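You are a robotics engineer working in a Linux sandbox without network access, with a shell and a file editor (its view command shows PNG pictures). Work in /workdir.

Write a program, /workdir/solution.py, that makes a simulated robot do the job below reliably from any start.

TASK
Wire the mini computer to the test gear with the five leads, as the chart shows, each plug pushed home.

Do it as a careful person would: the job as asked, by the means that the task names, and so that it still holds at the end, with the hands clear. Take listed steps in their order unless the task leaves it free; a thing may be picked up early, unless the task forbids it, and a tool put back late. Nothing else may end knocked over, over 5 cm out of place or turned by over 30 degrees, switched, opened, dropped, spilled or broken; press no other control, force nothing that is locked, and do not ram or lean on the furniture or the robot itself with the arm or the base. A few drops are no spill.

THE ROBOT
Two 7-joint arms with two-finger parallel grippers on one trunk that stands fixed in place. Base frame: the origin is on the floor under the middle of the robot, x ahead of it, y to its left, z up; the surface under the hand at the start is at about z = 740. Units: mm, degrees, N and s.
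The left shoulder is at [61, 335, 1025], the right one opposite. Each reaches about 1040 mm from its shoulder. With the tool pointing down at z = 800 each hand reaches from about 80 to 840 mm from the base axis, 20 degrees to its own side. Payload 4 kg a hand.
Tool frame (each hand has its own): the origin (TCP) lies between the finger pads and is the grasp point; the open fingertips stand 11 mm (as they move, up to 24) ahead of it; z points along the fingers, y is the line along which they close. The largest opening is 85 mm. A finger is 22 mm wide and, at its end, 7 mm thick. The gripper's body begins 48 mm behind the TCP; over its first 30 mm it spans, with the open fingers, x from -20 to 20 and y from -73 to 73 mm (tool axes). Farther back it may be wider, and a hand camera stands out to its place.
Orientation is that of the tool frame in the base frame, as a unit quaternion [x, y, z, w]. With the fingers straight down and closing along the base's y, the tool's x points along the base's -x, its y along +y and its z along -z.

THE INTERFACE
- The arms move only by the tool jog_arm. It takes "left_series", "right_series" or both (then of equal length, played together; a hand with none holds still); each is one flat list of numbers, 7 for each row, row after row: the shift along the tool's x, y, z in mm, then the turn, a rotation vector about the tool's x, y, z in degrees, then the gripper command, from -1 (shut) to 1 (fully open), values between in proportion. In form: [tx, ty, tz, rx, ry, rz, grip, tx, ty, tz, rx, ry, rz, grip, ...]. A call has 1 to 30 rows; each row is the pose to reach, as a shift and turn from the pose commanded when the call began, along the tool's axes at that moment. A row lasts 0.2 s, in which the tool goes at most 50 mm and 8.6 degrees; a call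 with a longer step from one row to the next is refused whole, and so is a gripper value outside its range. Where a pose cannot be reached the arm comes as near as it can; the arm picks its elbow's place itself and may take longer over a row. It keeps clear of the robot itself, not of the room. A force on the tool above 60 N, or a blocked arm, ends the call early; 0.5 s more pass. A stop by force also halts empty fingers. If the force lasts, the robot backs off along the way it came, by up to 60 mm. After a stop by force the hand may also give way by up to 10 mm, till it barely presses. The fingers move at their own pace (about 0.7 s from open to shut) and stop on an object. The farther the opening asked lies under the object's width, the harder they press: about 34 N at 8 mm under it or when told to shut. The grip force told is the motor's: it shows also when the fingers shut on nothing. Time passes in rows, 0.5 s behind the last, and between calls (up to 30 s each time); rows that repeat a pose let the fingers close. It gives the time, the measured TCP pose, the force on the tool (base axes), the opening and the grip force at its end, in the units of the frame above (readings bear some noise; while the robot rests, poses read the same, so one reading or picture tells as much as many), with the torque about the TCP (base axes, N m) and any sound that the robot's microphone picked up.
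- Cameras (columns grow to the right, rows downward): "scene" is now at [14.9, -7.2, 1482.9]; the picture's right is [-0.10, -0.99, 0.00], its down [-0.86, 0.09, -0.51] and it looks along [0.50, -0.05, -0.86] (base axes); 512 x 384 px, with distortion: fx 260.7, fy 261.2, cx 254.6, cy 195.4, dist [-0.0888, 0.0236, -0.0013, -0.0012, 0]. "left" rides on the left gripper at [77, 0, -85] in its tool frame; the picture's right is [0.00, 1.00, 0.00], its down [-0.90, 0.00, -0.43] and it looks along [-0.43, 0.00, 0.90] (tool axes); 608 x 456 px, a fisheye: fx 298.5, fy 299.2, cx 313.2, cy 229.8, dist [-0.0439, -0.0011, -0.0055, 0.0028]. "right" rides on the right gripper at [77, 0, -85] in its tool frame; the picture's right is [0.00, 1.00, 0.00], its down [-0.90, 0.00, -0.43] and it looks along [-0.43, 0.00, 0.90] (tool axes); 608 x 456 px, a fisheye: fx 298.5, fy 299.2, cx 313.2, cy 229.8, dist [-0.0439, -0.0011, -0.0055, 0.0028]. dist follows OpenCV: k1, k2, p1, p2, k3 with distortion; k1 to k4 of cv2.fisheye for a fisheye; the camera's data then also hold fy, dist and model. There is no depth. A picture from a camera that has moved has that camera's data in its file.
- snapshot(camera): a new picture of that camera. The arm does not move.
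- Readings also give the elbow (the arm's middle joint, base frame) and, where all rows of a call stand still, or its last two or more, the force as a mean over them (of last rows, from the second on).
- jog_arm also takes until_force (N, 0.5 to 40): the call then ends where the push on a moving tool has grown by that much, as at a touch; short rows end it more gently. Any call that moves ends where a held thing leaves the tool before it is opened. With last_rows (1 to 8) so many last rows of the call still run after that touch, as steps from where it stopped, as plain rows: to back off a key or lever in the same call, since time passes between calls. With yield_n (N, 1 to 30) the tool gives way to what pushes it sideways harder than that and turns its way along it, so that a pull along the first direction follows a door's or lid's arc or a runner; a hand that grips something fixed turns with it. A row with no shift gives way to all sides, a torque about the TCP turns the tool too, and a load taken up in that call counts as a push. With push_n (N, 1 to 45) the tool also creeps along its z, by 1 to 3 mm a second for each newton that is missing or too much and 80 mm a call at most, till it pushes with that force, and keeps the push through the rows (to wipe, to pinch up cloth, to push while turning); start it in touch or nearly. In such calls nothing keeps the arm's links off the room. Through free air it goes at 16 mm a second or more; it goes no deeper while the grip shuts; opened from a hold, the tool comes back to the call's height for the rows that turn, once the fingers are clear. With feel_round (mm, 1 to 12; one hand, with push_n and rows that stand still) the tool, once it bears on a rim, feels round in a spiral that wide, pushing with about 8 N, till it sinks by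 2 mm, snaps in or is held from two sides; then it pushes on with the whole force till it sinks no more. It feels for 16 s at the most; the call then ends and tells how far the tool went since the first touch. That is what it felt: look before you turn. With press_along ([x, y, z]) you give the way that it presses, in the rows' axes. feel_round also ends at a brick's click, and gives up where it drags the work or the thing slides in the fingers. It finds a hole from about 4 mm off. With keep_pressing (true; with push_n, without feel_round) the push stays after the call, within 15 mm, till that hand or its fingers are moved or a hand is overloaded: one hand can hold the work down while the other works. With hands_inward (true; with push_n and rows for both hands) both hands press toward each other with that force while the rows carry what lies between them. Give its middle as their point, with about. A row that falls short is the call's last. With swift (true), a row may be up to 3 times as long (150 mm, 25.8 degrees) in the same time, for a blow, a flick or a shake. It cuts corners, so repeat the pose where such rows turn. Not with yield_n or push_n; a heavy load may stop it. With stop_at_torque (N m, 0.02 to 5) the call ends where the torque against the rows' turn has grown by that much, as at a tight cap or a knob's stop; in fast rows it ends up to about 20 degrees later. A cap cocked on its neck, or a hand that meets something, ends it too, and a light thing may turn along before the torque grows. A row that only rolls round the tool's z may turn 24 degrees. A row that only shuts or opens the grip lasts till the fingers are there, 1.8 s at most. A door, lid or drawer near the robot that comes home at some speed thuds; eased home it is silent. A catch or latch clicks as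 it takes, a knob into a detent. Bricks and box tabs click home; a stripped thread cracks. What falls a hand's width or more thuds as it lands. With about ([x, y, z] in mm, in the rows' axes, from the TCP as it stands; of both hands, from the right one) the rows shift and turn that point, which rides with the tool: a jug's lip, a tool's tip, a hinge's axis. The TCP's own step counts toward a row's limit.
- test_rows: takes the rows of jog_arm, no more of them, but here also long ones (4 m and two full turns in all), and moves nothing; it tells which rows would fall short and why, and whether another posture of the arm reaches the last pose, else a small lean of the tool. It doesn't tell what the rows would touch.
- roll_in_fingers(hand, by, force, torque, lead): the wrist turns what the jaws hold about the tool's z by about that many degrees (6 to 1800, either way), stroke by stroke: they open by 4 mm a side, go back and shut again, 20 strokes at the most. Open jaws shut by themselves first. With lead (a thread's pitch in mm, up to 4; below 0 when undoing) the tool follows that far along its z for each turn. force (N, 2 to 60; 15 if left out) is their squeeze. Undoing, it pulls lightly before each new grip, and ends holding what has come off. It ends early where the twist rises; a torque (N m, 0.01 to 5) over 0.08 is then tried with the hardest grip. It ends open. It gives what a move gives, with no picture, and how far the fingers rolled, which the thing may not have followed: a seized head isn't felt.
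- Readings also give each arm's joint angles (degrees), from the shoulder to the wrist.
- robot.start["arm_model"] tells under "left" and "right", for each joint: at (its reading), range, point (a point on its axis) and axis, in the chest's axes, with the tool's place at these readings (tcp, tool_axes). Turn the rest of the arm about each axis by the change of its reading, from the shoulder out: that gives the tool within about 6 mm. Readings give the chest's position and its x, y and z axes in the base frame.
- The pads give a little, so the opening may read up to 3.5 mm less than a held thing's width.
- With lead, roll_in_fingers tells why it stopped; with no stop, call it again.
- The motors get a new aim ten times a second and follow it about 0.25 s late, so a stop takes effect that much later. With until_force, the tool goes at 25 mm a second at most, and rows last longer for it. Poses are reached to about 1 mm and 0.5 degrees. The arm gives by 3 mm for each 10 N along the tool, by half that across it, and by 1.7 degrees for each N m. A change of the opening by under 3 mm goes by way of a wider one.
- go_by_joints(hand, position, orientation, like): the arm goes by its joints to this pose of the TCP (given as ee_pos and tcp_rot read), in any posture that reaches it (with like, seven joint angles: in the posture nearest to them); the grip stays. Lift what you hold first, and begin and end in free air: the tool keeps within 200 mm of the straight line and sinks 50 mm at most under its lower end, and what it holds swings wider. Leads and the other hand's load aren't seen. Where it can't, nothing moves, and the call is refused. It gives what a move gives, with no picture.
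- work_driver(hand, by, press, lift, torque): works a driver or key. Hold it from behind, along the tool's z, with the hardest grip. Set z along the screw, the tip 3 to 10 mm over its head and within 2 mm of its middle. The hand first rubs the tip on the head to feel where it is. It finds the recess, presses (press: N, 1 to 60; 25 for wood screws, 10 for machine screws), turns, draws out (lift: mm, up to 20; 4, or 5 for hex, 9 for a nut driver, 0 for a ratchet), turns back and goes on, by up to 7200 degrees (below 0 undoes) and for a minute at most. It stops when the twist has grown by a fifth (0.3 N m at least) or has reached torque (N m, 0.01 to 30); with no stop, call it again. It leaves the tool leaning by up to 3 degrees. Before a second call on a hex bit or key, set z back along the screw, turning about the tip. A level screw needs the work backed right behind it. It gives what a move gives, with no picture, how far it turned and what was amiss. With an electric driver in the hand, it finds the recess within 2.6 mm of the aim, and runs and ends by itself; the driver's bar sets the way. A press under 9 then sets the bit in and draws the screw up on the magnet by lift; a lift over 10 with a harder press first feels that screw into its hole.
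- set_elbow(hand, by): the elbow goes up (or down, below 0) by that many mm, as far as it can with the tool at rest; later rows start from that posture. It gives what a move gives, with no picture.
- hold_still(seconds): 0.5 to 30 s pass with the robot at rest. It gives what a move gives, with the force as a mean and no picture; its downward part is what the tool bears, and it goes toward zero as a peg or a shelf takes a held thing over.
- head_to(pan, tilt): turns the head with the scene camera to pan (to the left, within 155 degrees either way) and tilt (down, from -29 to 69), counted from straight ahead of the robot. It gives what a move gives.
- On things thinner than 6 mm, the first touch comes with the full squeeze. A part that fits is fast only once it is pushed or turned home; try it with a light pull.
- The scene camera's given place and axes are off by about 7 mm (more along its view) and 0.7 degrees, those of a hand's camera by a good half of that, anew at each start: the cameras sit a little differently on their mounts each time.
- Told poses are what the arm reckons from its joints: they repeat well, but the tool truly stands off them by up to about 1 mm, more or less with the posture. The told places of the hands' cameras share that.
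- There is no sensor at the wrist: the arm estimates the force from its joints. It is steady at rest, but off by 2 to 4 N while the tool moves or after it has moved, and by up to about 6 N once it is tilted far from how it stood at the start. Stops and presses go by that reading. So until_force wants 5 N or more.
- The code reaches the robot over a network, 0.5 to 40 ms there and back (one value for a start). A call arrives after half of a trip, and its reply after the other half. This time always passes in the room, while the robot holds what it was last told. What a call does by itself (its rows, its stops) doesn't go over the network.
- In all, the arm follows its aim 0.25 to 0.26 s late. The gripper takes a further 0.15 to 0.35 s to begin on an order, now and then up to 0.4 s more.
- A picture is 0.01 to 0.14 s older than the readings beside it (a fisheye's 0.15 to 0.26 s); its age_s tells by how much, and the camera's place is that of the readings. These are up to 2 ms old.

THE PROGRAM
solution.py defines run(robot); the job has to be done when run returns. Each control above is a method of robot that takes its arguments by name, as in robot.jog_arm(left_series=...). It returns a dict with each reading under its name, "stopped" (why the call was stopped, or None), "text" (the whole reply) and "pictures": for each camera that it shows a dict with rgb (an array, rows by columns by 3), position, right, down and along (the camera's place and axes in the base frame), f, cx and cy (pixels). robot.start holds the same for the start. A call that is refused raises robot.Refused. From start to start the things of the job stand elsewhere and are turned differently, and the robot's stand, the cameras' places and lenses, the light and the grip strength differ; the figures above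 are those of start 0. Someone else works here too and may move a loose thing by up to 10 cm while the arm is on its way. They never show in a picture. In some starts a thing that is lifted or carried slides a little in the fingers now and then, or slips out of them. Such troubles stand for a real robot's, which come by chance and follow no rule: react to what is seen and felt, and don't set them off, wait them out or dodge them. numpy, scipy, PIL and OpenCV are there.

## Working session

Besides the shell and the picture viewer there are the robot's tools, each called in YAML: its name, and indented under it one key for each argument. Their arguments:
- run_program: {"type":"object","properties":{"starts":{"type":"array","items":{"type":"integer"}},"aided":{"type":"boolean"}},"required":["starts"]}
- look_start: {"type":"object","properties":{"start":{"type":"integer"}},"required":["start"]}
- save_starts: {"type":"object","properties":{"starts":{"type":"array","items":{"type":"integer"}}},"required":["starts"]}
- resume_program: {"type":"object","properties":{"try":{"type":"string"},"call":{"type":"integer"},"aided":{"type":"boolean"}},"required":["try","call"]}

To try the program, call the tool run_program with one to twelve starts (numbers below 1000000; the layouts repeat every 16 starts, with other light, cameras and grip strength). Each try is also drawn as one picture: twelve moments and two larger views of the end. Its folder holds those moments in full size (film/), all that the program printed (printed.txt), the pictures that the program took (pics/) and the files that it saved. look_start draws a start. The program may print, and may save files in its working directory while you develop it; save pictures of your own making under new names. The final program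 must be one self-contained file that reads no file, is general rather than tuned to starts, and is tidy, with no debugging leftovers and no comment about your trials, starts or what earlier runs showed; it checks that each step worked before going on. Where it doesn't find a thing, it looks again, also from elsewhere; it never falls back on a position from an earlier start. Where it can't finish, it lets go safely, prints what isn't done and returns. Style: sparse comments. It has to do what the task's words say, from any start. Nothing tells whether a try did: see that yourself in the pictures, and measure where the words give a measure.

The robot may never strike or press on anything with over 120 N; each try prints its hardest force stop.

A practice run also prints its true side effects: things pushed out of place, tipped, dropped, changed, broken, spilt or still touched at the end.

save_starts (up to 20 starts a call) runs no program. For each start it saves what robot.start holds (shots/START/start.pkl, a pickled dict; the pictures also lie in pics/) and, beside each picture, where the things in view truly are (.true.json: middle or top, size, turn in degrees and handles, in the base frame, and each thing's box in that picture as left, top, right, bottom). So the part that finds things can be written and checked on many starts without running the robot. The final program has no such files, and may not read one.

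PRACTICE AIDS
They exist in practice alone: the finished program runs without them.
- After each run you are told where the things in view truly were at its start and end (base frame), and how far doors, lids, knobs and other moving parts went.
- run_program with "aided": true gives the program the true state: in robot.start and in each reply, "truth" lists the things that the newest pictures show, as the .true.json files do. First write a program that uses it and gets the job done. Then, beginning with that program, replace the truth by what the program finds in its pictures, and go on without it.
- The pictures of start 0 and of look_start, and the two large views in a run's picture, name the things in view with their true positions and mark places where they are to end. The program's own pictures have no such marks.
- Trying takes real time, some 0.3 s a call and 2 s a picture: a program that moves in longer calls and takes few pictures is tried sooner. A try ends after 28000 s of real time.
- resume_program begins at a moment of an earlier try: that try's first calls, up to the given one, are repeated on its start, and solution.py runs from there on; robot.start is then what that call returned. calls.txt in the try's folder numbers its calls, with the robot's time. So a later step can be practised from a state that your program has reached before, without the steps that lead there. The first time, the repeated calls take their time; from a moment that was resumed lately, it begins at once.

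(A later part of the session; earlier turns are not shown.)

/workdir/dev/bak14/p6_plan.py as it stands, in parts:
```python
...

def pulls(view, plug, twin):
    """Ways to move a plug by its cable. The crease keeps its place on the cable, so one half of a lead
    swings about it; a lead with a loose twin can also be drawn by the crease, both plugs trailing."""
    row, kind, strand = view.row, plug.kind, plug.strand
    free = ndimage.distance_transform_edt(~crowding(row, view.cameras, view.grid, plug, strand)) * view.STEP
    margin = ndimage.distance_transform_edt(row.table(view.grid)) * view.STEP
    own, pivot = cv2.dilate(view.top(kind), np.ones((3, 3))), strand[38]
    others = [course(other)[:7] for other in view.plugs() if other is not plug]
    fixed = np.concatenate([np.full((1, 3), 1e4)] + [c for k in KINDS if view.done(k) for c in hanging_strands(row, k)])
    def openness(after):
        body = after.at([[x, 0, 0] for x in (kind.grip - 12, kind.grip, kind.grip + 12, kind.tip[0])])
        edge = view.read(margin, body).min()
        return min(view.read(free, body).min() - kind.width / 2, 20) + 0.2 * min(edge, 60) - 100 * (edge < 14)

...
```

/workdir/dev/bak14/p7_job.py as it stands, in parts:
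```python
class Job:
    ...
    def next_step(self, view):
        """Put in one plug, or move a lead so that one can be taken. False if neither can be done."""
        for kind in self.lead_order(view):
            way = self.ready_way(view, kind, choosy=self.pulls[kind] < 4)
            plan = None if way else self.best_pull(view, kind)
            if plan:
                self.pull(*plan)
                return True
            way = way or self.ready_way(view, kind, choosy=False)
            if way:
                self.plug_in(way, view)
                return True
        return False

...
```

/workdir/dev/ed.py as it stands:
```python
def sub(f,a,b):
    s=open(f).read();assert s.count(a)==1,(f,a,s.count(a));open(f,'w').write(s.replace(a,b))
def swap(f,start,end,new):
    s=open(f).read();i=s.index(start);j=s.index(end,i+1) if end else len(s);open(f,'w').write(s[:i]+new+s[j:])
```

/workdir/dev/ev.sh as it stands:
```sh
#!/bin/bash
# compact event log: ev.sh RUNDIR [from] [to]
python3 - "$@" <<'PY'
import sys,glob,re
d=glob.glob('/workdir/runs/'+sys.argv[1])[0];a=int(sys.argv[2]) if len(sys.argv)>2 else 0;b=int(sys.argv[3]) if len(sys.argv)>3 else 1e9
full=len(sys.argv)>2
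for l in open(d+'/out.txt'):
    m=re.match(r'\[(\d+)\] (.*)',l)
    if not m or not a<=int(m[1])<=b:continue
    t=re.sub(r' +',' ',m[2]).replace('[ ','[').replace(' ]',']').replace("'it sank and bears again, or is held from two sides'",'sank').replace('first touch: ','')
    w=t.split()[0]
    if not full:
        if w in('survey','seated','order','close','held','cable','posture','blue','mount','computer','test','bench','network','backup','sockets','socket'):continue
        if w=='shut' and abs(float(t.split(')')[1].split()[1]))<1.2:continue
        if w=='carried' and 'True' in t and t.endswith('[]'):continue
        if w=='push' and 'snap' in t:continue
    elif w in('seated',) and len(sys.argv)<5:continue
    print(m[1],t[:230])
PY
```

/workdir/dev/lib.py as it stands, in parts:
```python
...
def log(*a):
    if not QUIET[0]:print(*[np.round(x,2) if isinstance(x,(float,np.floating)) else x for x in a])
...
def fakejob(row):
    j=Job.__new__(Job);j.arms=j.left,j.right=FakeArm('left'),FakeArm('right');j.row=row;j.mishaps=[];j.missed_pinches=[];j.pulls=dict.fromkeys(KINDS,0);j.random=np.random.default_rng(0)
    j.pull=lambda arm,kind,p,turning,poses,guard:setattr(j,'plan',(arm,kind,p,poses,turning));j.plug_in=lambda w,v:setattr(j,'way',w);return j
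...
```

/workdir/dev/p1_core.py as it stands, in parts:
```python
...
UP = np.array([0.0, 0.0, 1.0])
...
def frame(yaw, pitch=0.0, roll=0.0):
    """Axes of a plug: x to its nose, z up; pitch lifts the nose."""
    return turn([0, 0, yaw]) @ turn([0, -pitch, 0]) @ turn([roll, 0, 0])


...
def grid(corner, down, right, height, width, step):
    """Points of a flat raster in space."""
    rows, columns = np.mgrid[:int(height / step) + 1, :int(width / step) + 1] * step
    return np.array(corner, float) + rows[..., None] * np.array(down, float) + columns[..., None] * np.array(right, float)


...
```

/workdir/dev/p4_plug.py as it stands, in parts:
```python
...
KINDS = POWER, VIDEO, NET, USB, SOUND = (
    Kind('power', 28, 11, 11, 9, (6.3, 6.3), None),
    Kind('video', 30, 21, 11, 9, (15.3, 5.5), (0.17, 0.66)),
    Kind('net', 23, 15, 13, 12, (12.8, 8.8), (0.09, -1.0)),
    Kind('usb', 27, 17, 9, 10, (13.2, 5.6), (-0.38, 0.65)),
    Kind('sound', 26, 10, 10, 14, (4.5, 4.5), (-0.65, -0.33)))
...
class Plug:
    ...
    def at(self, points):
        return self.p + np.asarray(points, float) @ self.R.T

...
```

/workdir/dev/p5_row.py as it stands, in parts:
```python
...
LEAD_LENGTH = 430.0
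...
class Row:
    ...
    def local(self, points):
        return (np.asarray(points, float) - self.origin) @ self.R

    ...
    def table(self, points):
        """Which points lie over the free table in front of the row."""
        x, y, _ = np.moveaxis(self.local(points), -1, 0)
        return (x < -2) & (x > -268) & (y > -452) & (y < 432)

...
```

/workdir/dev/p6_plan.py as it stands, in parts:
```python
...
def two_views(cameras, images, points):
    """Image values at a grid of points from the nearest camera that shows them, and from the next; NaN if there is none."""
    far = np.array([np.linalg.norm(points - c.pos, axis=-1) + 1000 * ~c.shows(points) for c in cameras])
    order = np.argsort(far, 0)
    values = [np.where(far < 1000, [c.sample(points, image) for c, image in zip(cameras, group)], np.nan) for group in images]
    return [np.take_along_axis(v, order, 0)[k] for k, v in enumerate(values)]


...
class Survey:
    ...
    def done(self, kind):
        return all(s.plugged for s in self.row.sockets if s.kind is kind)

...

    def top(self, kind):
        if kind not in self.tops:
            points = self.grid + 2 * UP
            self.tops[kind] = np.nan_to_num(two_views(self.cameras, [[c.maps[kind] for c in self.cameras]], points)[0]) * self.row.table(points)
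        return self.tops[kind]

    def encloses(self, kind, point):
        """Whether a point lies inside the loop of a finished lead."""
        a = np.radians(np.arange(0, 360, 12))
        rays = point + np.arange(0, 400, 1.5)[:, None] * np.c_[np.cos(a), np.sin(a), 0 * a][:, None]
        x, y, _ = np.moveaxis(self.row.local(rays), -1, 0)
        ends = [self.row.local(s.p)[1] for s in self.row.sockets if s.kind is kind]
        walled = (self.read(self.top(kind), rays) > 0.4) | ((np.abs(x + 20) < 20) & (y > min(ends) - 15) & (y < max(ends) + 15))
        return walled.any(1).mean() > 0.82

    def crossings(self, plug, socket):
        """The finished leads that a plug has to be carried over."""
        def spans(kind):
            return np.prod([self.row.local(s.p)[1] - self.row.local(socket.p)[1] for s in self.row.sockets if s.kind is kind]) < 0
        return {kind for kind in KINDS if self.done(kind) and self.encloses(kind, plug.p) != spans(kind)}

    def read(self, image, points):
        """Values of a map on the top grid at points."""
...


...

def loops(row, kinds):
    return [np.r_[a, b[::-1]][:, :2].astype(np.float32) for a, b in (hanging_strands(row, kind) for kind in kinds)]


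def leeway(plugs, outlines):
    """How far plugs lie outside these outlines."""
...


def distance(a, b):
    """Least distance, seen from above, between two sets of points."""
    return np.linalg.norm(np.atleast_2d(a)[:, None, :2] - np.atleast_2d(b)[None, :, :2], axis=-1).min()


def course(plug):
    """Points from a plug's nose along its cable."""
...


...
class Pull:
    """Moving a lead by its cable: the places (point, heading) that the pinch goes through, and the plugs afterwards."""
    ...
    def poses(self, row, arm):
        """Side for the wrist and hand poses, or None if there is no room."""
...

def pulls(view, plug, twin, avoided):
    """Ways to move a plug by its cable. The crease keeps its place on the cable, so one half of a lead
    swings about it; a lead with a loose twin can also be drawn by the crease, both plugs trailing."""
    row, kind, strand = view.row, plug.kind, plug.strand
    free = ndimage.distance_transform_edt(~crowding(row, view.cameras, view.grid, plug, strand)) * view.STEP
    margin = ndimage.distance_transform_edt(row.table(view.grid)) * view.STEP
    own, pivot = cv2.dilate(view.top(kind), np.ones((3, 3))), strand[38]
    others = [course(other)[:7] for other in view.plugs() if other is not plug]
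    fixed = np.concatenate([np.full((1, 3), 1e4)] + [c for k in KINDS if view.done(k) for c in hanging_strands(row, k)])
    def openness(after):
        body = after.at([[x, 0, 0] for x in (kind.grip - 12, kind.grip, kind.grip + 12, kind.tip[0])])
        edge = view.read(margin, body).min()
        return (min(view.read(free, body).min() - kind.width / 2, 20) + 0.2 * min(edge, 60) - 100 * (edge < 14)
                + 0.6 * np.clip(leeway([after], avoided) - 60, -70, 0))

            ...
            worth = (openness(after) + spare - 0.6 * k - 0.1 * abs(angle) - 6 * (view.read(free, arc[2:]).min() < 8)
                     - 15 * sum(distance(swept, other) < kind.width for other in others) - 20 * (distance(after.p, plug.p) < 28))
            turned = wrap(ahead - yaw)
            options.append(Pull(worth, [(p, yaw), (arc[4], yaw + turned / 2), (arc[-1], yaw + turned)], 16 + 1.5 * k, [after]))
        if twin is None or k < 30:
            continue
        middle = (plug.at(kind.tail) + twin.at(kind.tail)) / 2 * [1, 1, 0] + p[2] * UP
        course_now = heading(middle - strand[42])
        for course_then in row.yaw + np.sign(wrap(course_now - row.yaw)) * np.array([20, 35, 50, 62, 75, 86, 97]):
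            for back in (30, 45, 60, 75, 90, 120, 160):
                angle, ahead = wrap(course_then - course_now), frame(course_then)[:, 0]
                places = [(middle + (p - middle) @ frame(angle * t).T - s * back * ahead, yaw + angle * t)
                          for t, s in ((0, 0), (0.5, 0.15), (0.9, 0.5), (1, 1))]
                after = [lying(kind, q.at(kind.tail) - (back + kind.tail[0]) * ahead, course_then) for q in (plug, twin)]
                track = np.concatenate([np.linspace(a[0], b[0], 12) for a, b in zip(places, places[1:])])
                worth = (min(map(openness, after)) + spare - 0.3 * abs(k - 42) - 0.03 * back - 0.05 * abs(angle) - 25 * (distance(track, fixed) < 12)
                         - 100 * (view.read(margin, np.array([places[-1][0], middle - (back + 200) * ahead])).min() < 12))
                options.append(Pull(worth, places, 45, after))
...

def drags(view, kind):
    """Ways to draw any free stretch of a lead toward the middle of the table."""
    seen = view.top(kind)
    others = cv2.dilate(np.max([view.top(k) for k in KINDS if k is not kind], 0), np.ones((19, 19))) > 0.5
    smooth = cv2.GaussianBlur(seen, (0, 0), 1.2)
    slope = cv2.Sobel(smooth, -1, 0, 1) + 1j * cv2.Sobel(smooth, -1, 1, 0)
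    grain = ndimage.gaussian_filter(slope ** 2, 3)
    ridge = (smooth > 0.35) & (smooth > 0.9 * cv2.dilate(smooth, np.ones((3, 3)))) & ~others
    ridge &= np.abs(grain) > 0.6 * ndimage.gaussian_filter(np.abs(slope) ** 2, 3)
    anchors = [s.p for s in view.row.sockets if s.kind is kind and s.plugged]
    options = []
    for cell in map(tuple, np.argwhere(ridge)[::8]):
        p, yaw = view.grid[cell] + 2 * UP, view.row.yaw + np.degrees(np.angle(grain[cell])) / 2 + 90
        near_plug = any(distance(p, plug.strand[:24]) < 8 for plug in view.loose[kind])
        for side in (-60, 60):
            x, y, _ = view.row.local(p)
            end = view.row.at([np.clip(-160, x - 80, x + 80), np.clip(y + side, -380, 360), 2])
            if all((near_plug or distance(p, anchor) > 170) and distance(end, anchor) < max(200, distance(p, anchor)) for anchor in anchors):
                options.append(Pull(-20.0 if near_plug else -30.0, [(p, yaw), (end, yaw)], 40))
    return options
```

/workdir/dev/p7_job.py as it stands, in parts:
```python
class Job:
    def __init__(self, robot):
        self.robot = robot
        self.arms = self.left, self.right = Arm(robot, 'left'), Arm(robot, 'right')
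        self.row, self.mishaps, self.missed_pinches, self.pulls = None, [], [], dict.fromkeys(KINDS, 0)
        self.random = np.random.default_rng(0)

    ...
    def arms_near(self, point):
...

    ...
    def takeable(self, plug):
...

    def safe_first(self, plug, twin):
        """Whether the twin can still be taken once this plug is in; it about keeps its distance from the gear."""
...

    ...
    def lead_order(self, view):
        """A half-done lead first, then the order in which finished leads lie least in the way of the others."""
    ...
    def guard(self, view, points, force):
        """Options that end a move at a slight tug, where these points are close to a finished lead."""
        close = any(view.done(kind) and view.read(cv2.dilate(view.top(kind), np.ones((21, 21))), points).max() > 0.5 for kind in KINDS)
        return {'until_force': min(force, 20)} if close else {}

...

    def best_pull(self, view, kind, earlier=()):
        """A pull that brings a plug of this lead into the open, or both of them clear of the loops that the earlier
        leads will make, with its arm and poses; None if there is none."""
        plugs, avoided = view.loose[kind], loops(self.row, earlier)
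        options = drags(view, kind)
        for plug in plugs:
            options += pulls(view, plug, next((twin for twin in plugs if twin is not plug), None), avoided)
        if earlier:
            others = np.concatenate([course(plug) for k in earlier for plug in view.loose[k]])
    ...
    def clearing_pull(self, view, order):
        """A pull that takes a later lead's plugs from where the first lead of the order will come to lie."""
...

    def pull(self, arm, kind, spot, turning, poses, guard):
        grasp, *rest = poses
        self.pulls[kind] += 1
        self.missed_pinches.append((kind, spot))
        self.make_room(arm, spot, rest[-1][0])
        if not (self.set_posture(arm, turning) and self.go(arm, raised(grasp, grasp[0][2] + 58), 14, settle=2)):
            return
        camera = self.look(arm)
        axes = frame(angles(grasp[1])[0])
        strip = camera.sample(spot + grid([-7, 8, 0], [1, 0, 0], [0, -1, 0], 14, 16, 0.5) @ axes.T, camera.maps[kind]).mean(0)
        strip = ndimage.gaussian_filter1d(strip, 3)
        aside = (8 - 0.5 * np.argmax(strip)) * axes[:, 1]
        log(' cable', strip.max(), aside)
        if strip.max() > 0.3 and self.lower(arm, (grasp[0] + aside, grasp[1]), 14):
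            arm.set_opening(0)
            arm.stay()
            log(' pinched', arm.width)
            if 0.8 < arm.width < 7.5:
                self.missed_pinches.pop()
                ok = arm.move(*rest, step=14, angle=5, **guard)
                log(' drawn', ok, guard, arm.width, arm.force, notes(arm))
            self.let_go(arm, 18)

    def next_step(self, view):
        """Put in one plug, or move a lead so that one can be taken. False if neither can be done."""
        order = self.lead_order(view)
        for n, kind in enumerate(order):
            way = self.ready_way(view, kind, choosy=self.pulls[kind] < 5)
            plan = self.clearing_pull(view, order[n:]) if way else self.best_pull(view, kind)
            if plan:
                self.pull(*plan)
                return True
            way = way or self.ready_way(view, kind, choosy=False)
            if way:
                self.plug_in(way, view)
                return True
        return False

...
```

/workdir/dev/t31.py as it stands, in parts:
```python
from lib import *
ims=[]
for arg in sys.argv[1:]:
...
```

View /workdir/view/a.png

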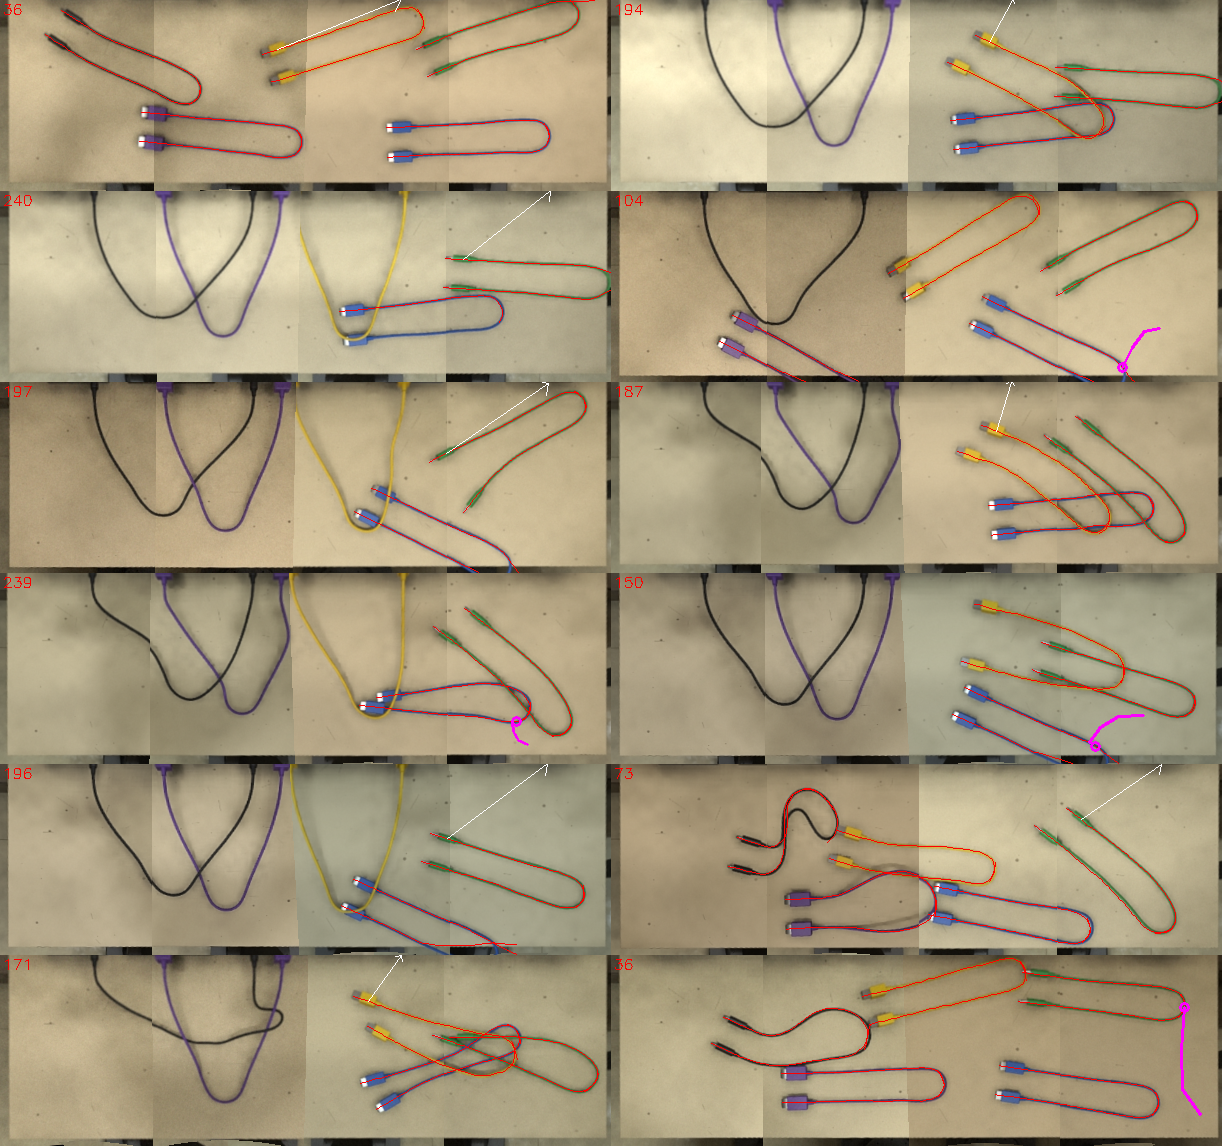

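```bash
cd /workdir/dev; python3 - <<'E'
from ed import *
f='p6_plan.py'
swap(f,'def loops','def distance','')
sub(f,'def pulls(view, plug, twin, avoided):','def pulls(view, plug, twin):')
sub(f,'''        return (min(view.read(free, body).min() - kind.width / 2, 20) + 0.2 * min(edge, 60) - 100 * (edge < 14)
                + 0.6 * np.clip(leeway([after], avoided) - 60, -70, 0))''','''        return min(view.read(free, body).min() - kind.width / 2, 20) + 0.2 * min(edge, 60) - 100 * (edge < 14)''')
sub(f,'''np.array([20, 35, 50, 62, 75, 86, 97]):
            for back in (30, 45, 60, 75, 90, 120, 160):''','''np.array([20, 35, 50, 62, 75, 88]):
            for back in (30, 60, 90, 120, 160):''')
sub(f,'''    def crossings(self, plug, socket):''','''    def touches(self, kind, points, reach):
        """Whether a lead shows within that many mm of these points."""
        return self.read(cv2.dilate(self.top(kind), np.ones((2 * round(reach / self.STEP) + 1,) * 2)), points).max() > 0.5

    def crossings(self, plug, socket):''')
swap(f,'def drags',None,'''def stretches(view, kind):
    """Points on a lead, its heading there, and whether other leads leave room for the fingers."""
    others = cv2.dilate(np.max([view.top(k) for k in KINDS if k is not kind], 0), np.ones((19, 19))) > 0.5
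    smooth = cv2.GaussianBlur(view.top(kind), (0, 0), 1.2)
    slope = cv2.Sobel(smooth, -1, 0, 1) + 1j * cv2.Sobel(smooth, -1, 1, 0)
    grain = ndimage.gaussian_filter(slope ** 2, 3)
    ridge = (smooth > 0.35) & (smooth > 0.9 * cv2.dilate(smooth, np.ones((3, 3))))
    ridge &= np.abs(grain) > 0.6 * ndimage.gaussian_filter(np.abs(slope) ** 2, 3)
    return [(view.grid[cell] + 2 * UP, view.row.yaw + np.degrees(np.angle(grain[cell])) / 2 + 90, not others[cell])
            for cell in map(tuple, np.argwhere(ridge)[::5])]


def drags(view, kind):
    """Ways to draw any free stretch of a lead toward the middle of the table."""
    anchors = [s.p for s in view.row.sockets if s.kind is kind and s.plugged]
    options = []
    for (p, yaw, free), side in product(stretches(view, kind), (-60, 60)):
        near_plug = any(distance(p, plug.strand[:24]) < 8 for plug in view.loose[kind])
        x, y, _ = view.row.local(p)
        end = view.row.at([np.clip(-160, x - 80, x + 80), np.clip(y + side, -380, 360), 2])
        if free and all((near_plug or distance(p, a) > 170) and distance(end, a) < max(200, distance(p, a)) for a in anchors):
            options.append(Pull(-20.0 if near_plug else -30.0, [(p, yaw), (end, yaw)], 40))
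    return options


def swings(view, kind):
    """Ways to lay a finished lead's loop aside, so that it is off the loose plugs."""
    row = view.row
    anchors = sorted((s.p - 40 * row.R[:, 0] for s in row.sockets if s.kind is kind), key=lambda p: row.local(p)[1])
    spots = [spot for spot in stretches(view, kind) if max(distance(spot[0], a) for a in anchors) < 240]
    tip = min((p for p, _, _ in spots), key=lambda p: row.local(p)[0], default=None)
    options = []
    for (p, yaw, free), angle in product(spots, (-42, -34, -26, -18, 18, 26, 34, 42)):
        if free and distance(p, tip) < 70 and row.local(p)[0] < -125:
            pivot = anchors[angle > 0] * [1, 1, 0] + p[2] * UP
            places = [(pivot + (p - pivot) @ frame(angle * t).T, yaw + 0.6 * angle * t) for t in (0, 0.5, 1)]
            corners = [*anchors, places[-1][0], pivot + (tip - pivot) @ frame(0.7 * angle).T]
            loop = cv2.convexHull(np.array(corners, np.float32)[:, :2].copy())
            gaps = np.array([[-cv2.pointPolygonTest(loop, tuple(q[:2]), True) for q in course(plug)[:36:2]] for plug in view.plugs()])
            if gaps[:, :5].min() > 8:
                worth = min(gaps[:, :5].min(), 45) - (gaps < 0).sum() - 0.2 * distance(p, tip) - 0.1 * abs(angle)
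                options.append(Pull(worth, places, 35))
    return options
''')
f='p7_job.py'
swap(f,'    def best_pull','    def pull(','''    def first_workable(self, view, kind, options):
        """The best of these pulls that an arm can do, as the arguments of pull; None if there is none."""
        plugs = view.loose[kind]
        noise = self.random.normal(0, 0.5 + 2 * self.pulls[kind], len(options))
        for k in np.argsort([-pull.worth for pull in options] - noise):
            pull = options[k]
            spot, after = pull.places[0][0], sorted(pull.plugs, key=lambda plug: -self.row.local(plug.p)[0])
            if len(after) == 1 and len(plugs) == 2 and not self.safe_first(after[0], max(plugs, key=lambda plug: distance(plug.strand, spot))):
                continue
            if pull.worth < -60 or (after and (self.row.local(after[0].p)[0] > -48 or not self.takeable(after[0]))):
                continue
            if any(missed is kind and distance(p, spot) < 15 for missed, p in self.missed_pinches):
                continue
            for arm in self.arms_near(spot):
                plan = pull.poses(self.row, arm)
                if plan:
                    log('PULL', kind.name, arm.side, 'SWING' * view.done(kind), pull.worth, pull.lift, spot[:2].round(), pull.places[-1][0][:2].round(), [(p.p[:2].round(), round(p.yaw)) for p in after])
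                    anchored = any(s.plugged for s in self.row.sockets if s.kind is kind)
                    guard = {'until_force': 8} if anchored else self.guard(view, np.array([p for p, _ in pull.places]), 8)
                    return (arm, kind, spot, *plan, guard)
        return None

    def freeing_pull(self, view, kind):
        """A pull that brings a plug of this lead into the open."""
        plugs, options = view.loose[kind], drags(view, kind)
        for plug in plugs:
            options += pulls(view, plug, next((twin for twin in plugs if twin is not plug), None))
        return self.first_workable(view, kind, options)

    def uncovering_pull(self, view, kind):
        """A pull that takes a finished lead off a plug of this one."""
        for cover in KINDS:
            if view.done(cover) and self.swings[cover] < 2 and any(
                    view.encloses(cover, plug.p) or view.touches(cover, course(plug)[:12], 8) for plug in view.loose[kind]):
                plan = self.first_workable(view, cover, swings(view, cover))
                if plan:
                    self.swings[cover] += 1
                    return plan
        return None

''')
sub(f,"close = any(view.done(kind) and view.read(cv2.dilate(view.top(kind), np.ones((21, 21))), points).max() > 0.5 for kind in KINDS)","close = any(view.done(kind) and view.touches(kind, points, 15) for kind in KINDS)")
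sub(f,'''        order = self.lead_order(view)
        for n, kind in enumerate(order):
''','''        for kind in self.lead_order(view):
''')
sub(f,'''            plan = self.clearing_pull(view, order[n:]) if way else self.best_pull(view, kind)
''','''            plan = self.uncovering_pull(view, kind) or (None if way else self.freeing_pull(view, kind))
''')
sub(f,'''self.row, self.mishaps, self.missed_pinches, self.pulls = None, [], [], dict.fromkeys(KINDS, 0)''','''self.row, self.mishaps, self.missed_pinches = None, [], []
        self.pulls, self.swings = dict.fromkeys(KINDS, 0), dict.fromkeys(KINDS, 0)''')
sub('lib.py',"j.mishaps=[];","j.mishaps=[];j.swings=dict.fromkeys(KINDS,0);")
E
for s in 13 9 11 2 15 4 10 14; do echo -n "$s: "; ./ev.sh 014_start$s | grep -E 'usb|USB|VIDEO|video' | awk '{printf $1" "$3$4" "}'; echo; done
```

```text
13: 77 computerVIDEO 87 testscreen 110 computerVIDEO 287 backupdrive 315 computerUSB 
9: 55 computerVIDEO 78 testscreen 243 backupdrive 253 backupdrive 263 computerUSB 287 usbright 297 usbright 316 backupdrive 
11: 150 computerVIDEO 174 testscreen 244 backupdrive 254 backupdrive 264 computerUSB 284 computerUSB 294 computerUSB 304 usbright 323 usbright 342 usbright 361 backupdrive 386 usbright 405 usbright 424 computerUSB 
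2: 124 computerVIDEO 148 testscreen 325 backupdrive 350 computerUSB 
15: 123 computerUSB 147 backupdrive 157 backupdrive 167 usbright 186 usbright 206 backupdrive 278 computerVIDEO 301 testscreen 
4: 225 videoleft 244 computerVIDEO 267 testscreen 290 backupdrive 314 computerUSB 
10: 277 computerVIDEO 302 testscreen 374 backupdrive 397 computerUSB 
14: 84 computerVIDEO 107 testscreen 248 backupdrive 272 computerUSB 
```

```bash
cd /workdir/dev; grep -n "def " p7_job.py | head -50; python3 t31.py 014_start7:265,298 014_start12:307 014_start11:150,244,386 014_start13:287 014_start9:243 014_start15:147 014_start2:325 014_start10:374 014_start6:422 | grep -v '^way' | cut -c1-220
```

```text
4:    def __init__(self, robot):
11:    def look(self, arm):
18:    def go(self, arm, pose, opening=None, settle=0):
27:    def make_room(self, arm, *points):
35:    def set_posture(self, arm, turning):
41:    def start(self):
57:    def calibrate(self):
67:    def view_face(self, y, attempt=0):
76:    def find_row(self):
79:    def find_sockets(self):
86:    def survey(self):
97:    def open_sockets(self, kind):
100:    def arms_near(self, point):
103:    def way_for(self, plug, socket, entries, arms=None):
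108:    def troubles(self, plug):
111:    def takeable(self, plug):
114:    def safe_first(self, plug, twin):
119:    def ready_way(self, view, kind, choosy):
142:    def lead_order(self, view):
152:        def rank(kind):
157:    def look_closely(self, way, view):
177:    def pick(self, way, view):
214:    def lower(self, arm, pose, opening):
231:    def let_go(self, arm, opening):
236:    def in_hand(self, way):
245:    def push(self, way, force, **options):
253:    def press_in(self, way):
270:    def plug_in(self, way, view):
304:    def guard(self, view, points, force):
309:    def check_by_touch(self, socket):
328:    def first_workable(self, view, kind, options):
350:    def freeing_pull(self, view, kind):
357:    def uncovering_pull(self, view, kind):
368:    def pull(self, arm, kind, spot, turning, poses, guard):
391:    def next_step(self, view):
405:    def work(self):
421:def main(robot):
== 014_start7 265
 order ['usb'] 0
 ways [(91, 'backup drive USB', [245.0, -123.0]), (50, 'computer USB', [293.0, -97.0])]
PULL power left SWING 43.2 35 [285. 222.] [330. 181.] []
== 014_start7 298
 order ['usb'] 0
 ways []
PULL power left SWING 43.2 35 [284. 212.] [332. 170.] []
== 014_start12 307
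 order ['usb'] 0
PULL net right SWING 36.26 35 [284. -17.] [369.  53.] []
== 014_start11 150
 order ['video', 'sound', 'usb'] 0.0
 ways [(17, 'computer VIDEO', [386.0, 227.0]), (77, 'test screen VIDEO', [386.0, 227.0]), (65, 'computer VIDEO', [348.0, 247.0]), (55, 'test screen VIDEO', [348.0, 247.0])]
PULL power left SWING 41.96 35 [385. 178.] [428. 136.] []
== 014_start11 244
 order ['usb'] 0
 ways [(74, 'computer USB', [415.0, -147.0]), (89, 'backup drive USB', [415.0, -147.0]), (73, 'computer USB', [379.0, -122.0]), (158, 'backup drive USB', [379.0, -122.0])]
PULL power left SWING 43.2 35 [385. 191.] [424. 148.] []
== 014_start11 386
 order ['usb'] 0
 ways [(-6, 'computer USB', [384.0, -95.0])]
PULL power left SWING 43.2 35 [385. 196.] [423. 153.] []
== 014_start13 287
 order ['usb'] 0
 ways [(41, 'backup drive USB', [298.0, -106.0])]
PULL power left SWING 43.2 35 [289. 200.] [341. 160.] []
== 014_start9 243
 order ['usb'] 0
 ways [(46, 'computer USB', [299.0, -71.0]), (102, 'backup drive USB', [259.0, -53.0])]
PULL power left SWING 43.2 35 [284. 228.] [328. 185.] []
== 014_start15 147
 order ['usb', 'net', 'video', 'power'] 8.39
 ways [(30, 'backup drive USB', [297.0, -76.0])]
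== 014_start2 325
 order ['usb'] 0
 ways [(84, 'computer USB', [297.0, -101.0]), (49, 'backup drive USB', [297.0, -101.0]), (76, 'computer USB', [267.0, -124.0]), (111, 'backup drive USB', [267.0, -124.0])]
PULL power left SWING 40.2 35 [350. 176.] [376. 201.] []
== 014_start10 374
 order ['usb'] 0
 ways [(74, 'computer USB', [296.0, -109.0]), (109, 'backup drive USB', [296.0, -109.0])]
PULL sound right SWING 34.35 35 [ 330. -226.] [ 419. -256.] []
== 014_start6 422
 order ['usb', 'net'] 4.25
 ways [(-9, 'computer NET', [510.0, 14.0])]
```

View /workdir/view/a.png

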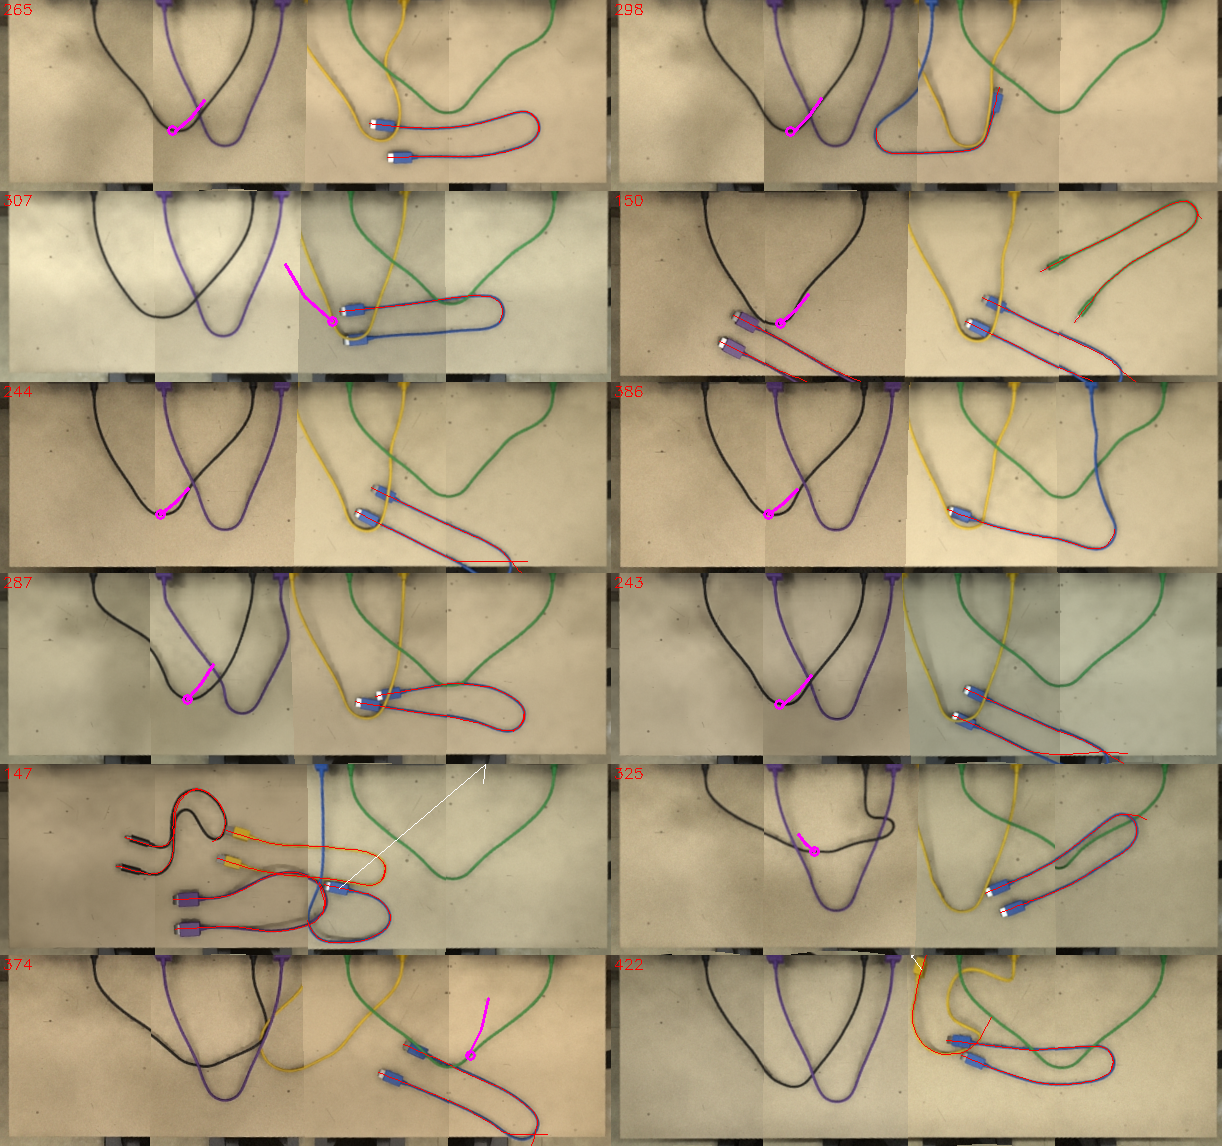

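```bash
cd /workdir/dev; python3 - <<'E'
from ed import *
f='p6_plan.py'
swap(f,'    def top(self','    def encloses','''    def top(self, kind):
        """A lead's map as seen from above."""
        if kind not in self.tops:
            points = self.grid + 2 * UP
            seen = np.nan_to_num(two_views(self.cameras, [[c.maps[kind] for c in self.cameras]], points)[0]) * self.row.table(points)
            if kind is POWER:
                # The shadows under other leads look black too.
                seen *= cv2.dilate(np.max([self.top(other) for other in KINDS[1:]], 0), np.ones((7, 7))) < 0.3
            if self.done(kind):
                seen *= sum(np.linalg.norm(points - s.p, axis=-1) for s in self.row.sockets if s.kind is kind) < LEAD_LENGTH + 70
            self.tops[kind] = seen
        return self.tops[kind]

''')
E
python3 t31.py 014_start7:265,298 014_start12:307 014_start11:150,244,386 014_start13:287 014_start9:243 014_start15:147 014_start2:325 014_start10:374 014_start6:422 | grep -v '^way\|order' | cut -c1-220
```

```text
== 014_start7 265
 ways [(91, 'backup drive USB', [245.0, -123.0]), (50, 'computer USB', [293.0, -97.0])]
PULL net right SWING 41.6 35 [270. -85.] [319.   5.] []
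== 014_start7 298
 ways []
PULL net right SWING 37.84 35 [270. -32.] [348.  48.] []
== 014_start12 307
PULL net right SWING 39.98 35 [266. -26.] [349.  56.] []
== 014_start11 150
 ways [(17, 'computer VIDEO', [386.0, 227.0]), (77, 'test screen VIDEO', [386.0, 227.0]), (65, 'computer VIDEO', [348.0, 247.0]), (55, 'test screen VIDEO', [348.0, 247.0])]
PULL power left SWING 41.96 35 [385. 179.] [428. 137.] []
== 014_start11 244
 ways [(74, 'computer USB', [415.0, -147.0]), (89, 'backup drive USB', [415.0, -147.0]), (73, 'computer USB', [379.0, -122.0]), (158, 'backup drive USB', [379.0, -122.0])]
PULL net right SWING 36.49 35 [378. -91.] [449. -12.] []
== 014_start11 386
 ways [(-6, 'computer USB', [384.0, -95.0])]
PULL net right SWING 32.68 35 [ 394. -130.] [ 481. -194.] []
== 014_start13 287
 ways [(41, 'backup drive USB', [298.0, -106.0])]
PULL net right SWING 36.35 35 [274. -44.] [345.  37.] []
== 014_start9 243
 ways [(46, 'computer USB', [299.0, -71.0]), (102, 'backup drive USB', [259.0, -53.0])]
PULL net right SWING 33.28 35 [268. -23.] [377.  70.] []
== 014_start15 147
 ways [(30, 'backup drive USB', [297.0, -76.0])]
== 014_start2 325
 ways [(84, 'computer USB', [297.0, -101.0]), (49, 'backup drive USB', [297.0, -101.0]), (76, 'computer USB', [267.0, -124.0]), (111, 'backup drive USB', [267.0, -124.0])]
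PULL net right SWING 43.2 35 [260. -42.] [293.  10.] []
== 014_start10 374
 ways [(74, 'computer USB', [296.0, -109.0]), (109, 'backup drive USB', [296.0, -109.0])]
PULL sound right SWING 34.35 35 [ 330. -226.] [ 419. -256.] []
== 014_start6 422
 ways [(-9, 'computer NET', [510.0, 14.0])]
```

View /workdir/view/a.png

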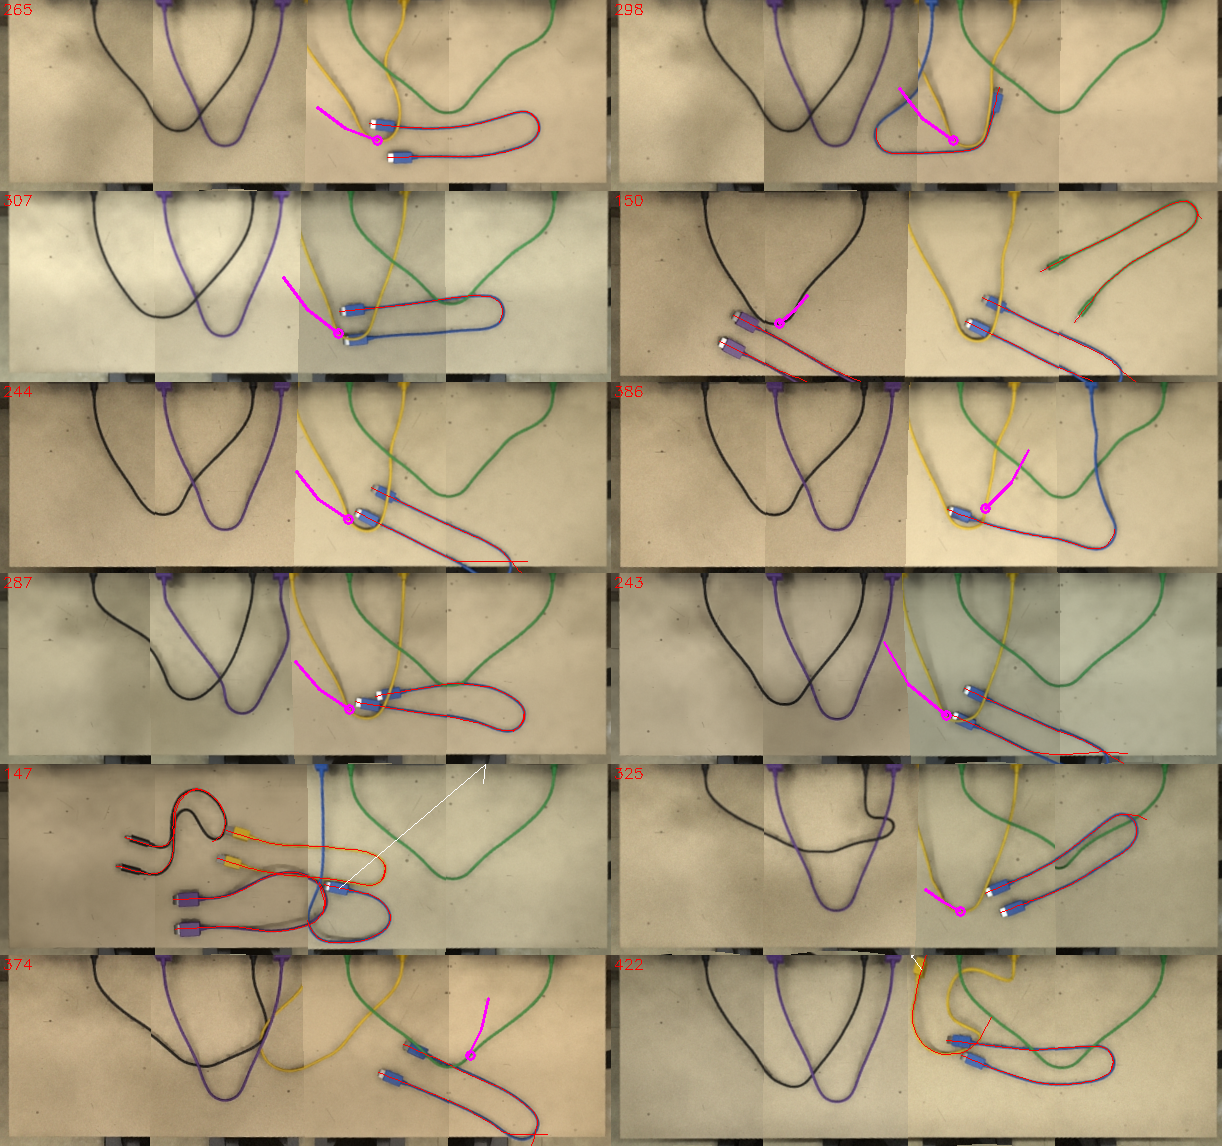

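```bash
cd /workdir/dev; python3 - <<'E'
import glob,re,numpy as np,collections
D=collections.defaultdict(list)
for d in sorted(glob.glob('/workdir/runs/014_*')):
    for l in open(d+'/out.txt'):
        if ' seated' in l:
            for k,x,y,s in re.findall(r'(\w+)\((\S+) (\S+) (\S+)\)',l):
                D[k].append((float(x),float(y),float(s)))
                if float(s)<0.3 or abs(float(x))>3.5:print(d[-7:],l.split()[0],k,x,y,s)
for k,v in D.items():print(k,len(v),np.percentile(v,[0,2,50,98,100],axis=0).T.round(2).tolist())
E
```

```text
start10 [351] video 5.2 -0.6 0.83
start10 [374] video 5.0 0.2 0.85
start10 [397] video 3.8 -0.2 0.81
start10 [397] video 4.7 -0.5 0.85
start10 [420] power 3.7 -1.2 0.75
start10 [420] video 3.9 -1.1 0.82
start10 [420] video 5.2 -1.1 0.86
start12 [102] video 4.1 -0.6 0.82
start12 [114] video 4.5 -0.1 0.79
start12 [126] video 3.9 -0.1 0.79
start12 [146] video 3.9 -0.6 0.69
start12 [146] video 5.3 -0.8 0.75
start12 [170] video 3.6 -0.4 0.76
start12 [194] video 4.7 -0.2 0.75
start12 [217] video 3.7 -0.1 0.69
start12 [217] video 5.1 -0.4 0.77
start12 [240] video 4.5 0.0 0.78
start12 [264] video 3.6 -1.0 0.71
start12 [264] video 4.9 -1.2 0.78
start12 [283] video 3.7 0.2 0.73
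start12 [283] video 4.9 -0.2 0.78
start12 [307] video 4.0 0.2 0.73
start12 [307] video 5.0 -0.3 0.77
start12 [326] net 3.8 -2.5 0.61
start12 [326] video 4.5 -1.2 0.79
start12 [349] net 3.8 -3.4 0.57
start12 [349] video 4.6 -0.5 0.79
start12 [372] net 3.8 -3.5 0.57
start12 [372] usb 3.9 -3.1 0.76
start12 [372] video 4.2 -0.3 0.75
start13 [110] video 4.6 -1.3 0.83
start13 [162] video 3.6 -0.1 0.83
start13 [187] video 4.4 -1.0 0.82
start13 [215] video 4.9 -0.7 0.82
start13 [239] video 4.4 -0.8 0.86
start13 [264] net 3.6 -0.6 0.60
start13 [264] video 4.6 -0.9 0.83
start13 [287] video 4.8 -0.8 0.83
start13 [315] video 4.8 -0.5 0.83
start13 [340] video 4.7 -1.3 0.85
start14 [130] video 4.0 -0.3 0.80
start14 [154] video 3.7 -0.7 0.80
start14 [181] video 3.9 0.1 0.82
start14 [200] video 4.5 -0.3 0.81
start14 [248] video 4.8 0.0 0.83
start14 [272] video 4.6 0.2 0.81
_start2 [194] video 3.8 -1.3 0.81
_start2 [261] video 3.6 -1.5 0.84
_start2 [297] video 4.0 -1.5 0.76
_start4 [338] video 4.6 -0.2 0.82
_start6 [535] video 3.7 -0.5 0.80
_start7 [130] video 4.3 1.1 0.83
_start7 [151] video 4.6 -0.4 0.81
_start7 [171] video 4.8 -0.3 0.78
_start7 [218] video 4.7 -0.8 0.78
_start7 [242] video 5.1 -1.0 0.83
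_start7 [265] video 3.6 -0.7 0.70
_start7 [265] video 5.3 -1.7 0.80
_start7 [275] video 3.8 -1.0 0.77
_start7 [298] video 4.3 -1.0 0.83
_start7 [323] net 0.0 0.0 0.00
_start7 [419] video 4.6 -0.7 0.79
_start9 [102] video 4.6 0.5 0.80
_start9 [150] video 3.9 -0.2 0.86
_start9 [173] video 4.7 -0.2 0.78
_start9 [196] video 4.9 -0.2 0.79
_start9 [220] video 4.1 -0.6 0.80
_start9 [243] video 3.7 -0.4 0.82
_start9 [253] video 4.3 -0.1 0.84
_start9 [263] video 4.4 -0.5 0.86
_start9 [287] video 4.4 -0.3 0.85
_start9 [297] video 4.1 -0.4 0.86
_start9 [316] video 4.2 -0.5 0.86
_start9 [342] video 4.5 -0.3 0.83
net 220 [[-2.6, -1.8, 0.35, 3.5, 3.8], [-3.5, -2.46, 0.1, 1.56, 2.3], [0.0, 0.52, 0.62, 0.68, 0.7]]
power 240 [[-2.7, -1.64, 1.45, 3.12, 3.7], [-3.2, -2.02, -0.2, 1.12, 1.9], [0.54, 0.58, 0.66, 0.77, 0.8]]
video 230 [[-2.3, -1.5, 2.9, 5.1, 5.3], [-2.7, -1.64, -0.2, 1.1, 1.8], [0.63, 0.67, 0.79, 0.86, 0.88]]
sound 163 [[-2.1, -1.7, 0.0, 2.6, 3.0], [-3.6, -3.2, -0.3, 1.18, 1.7], [0.82, 0.83, 0.94, 0.99, 0.99]]
usb 65 [[-1.8, -1.5, 0.0, 2.6, 3.9], [-3.1, -2.55, -0.5, 1.19, 1.7], [0.73, 0.73, 0.77, 0.79, 0.79]]
```

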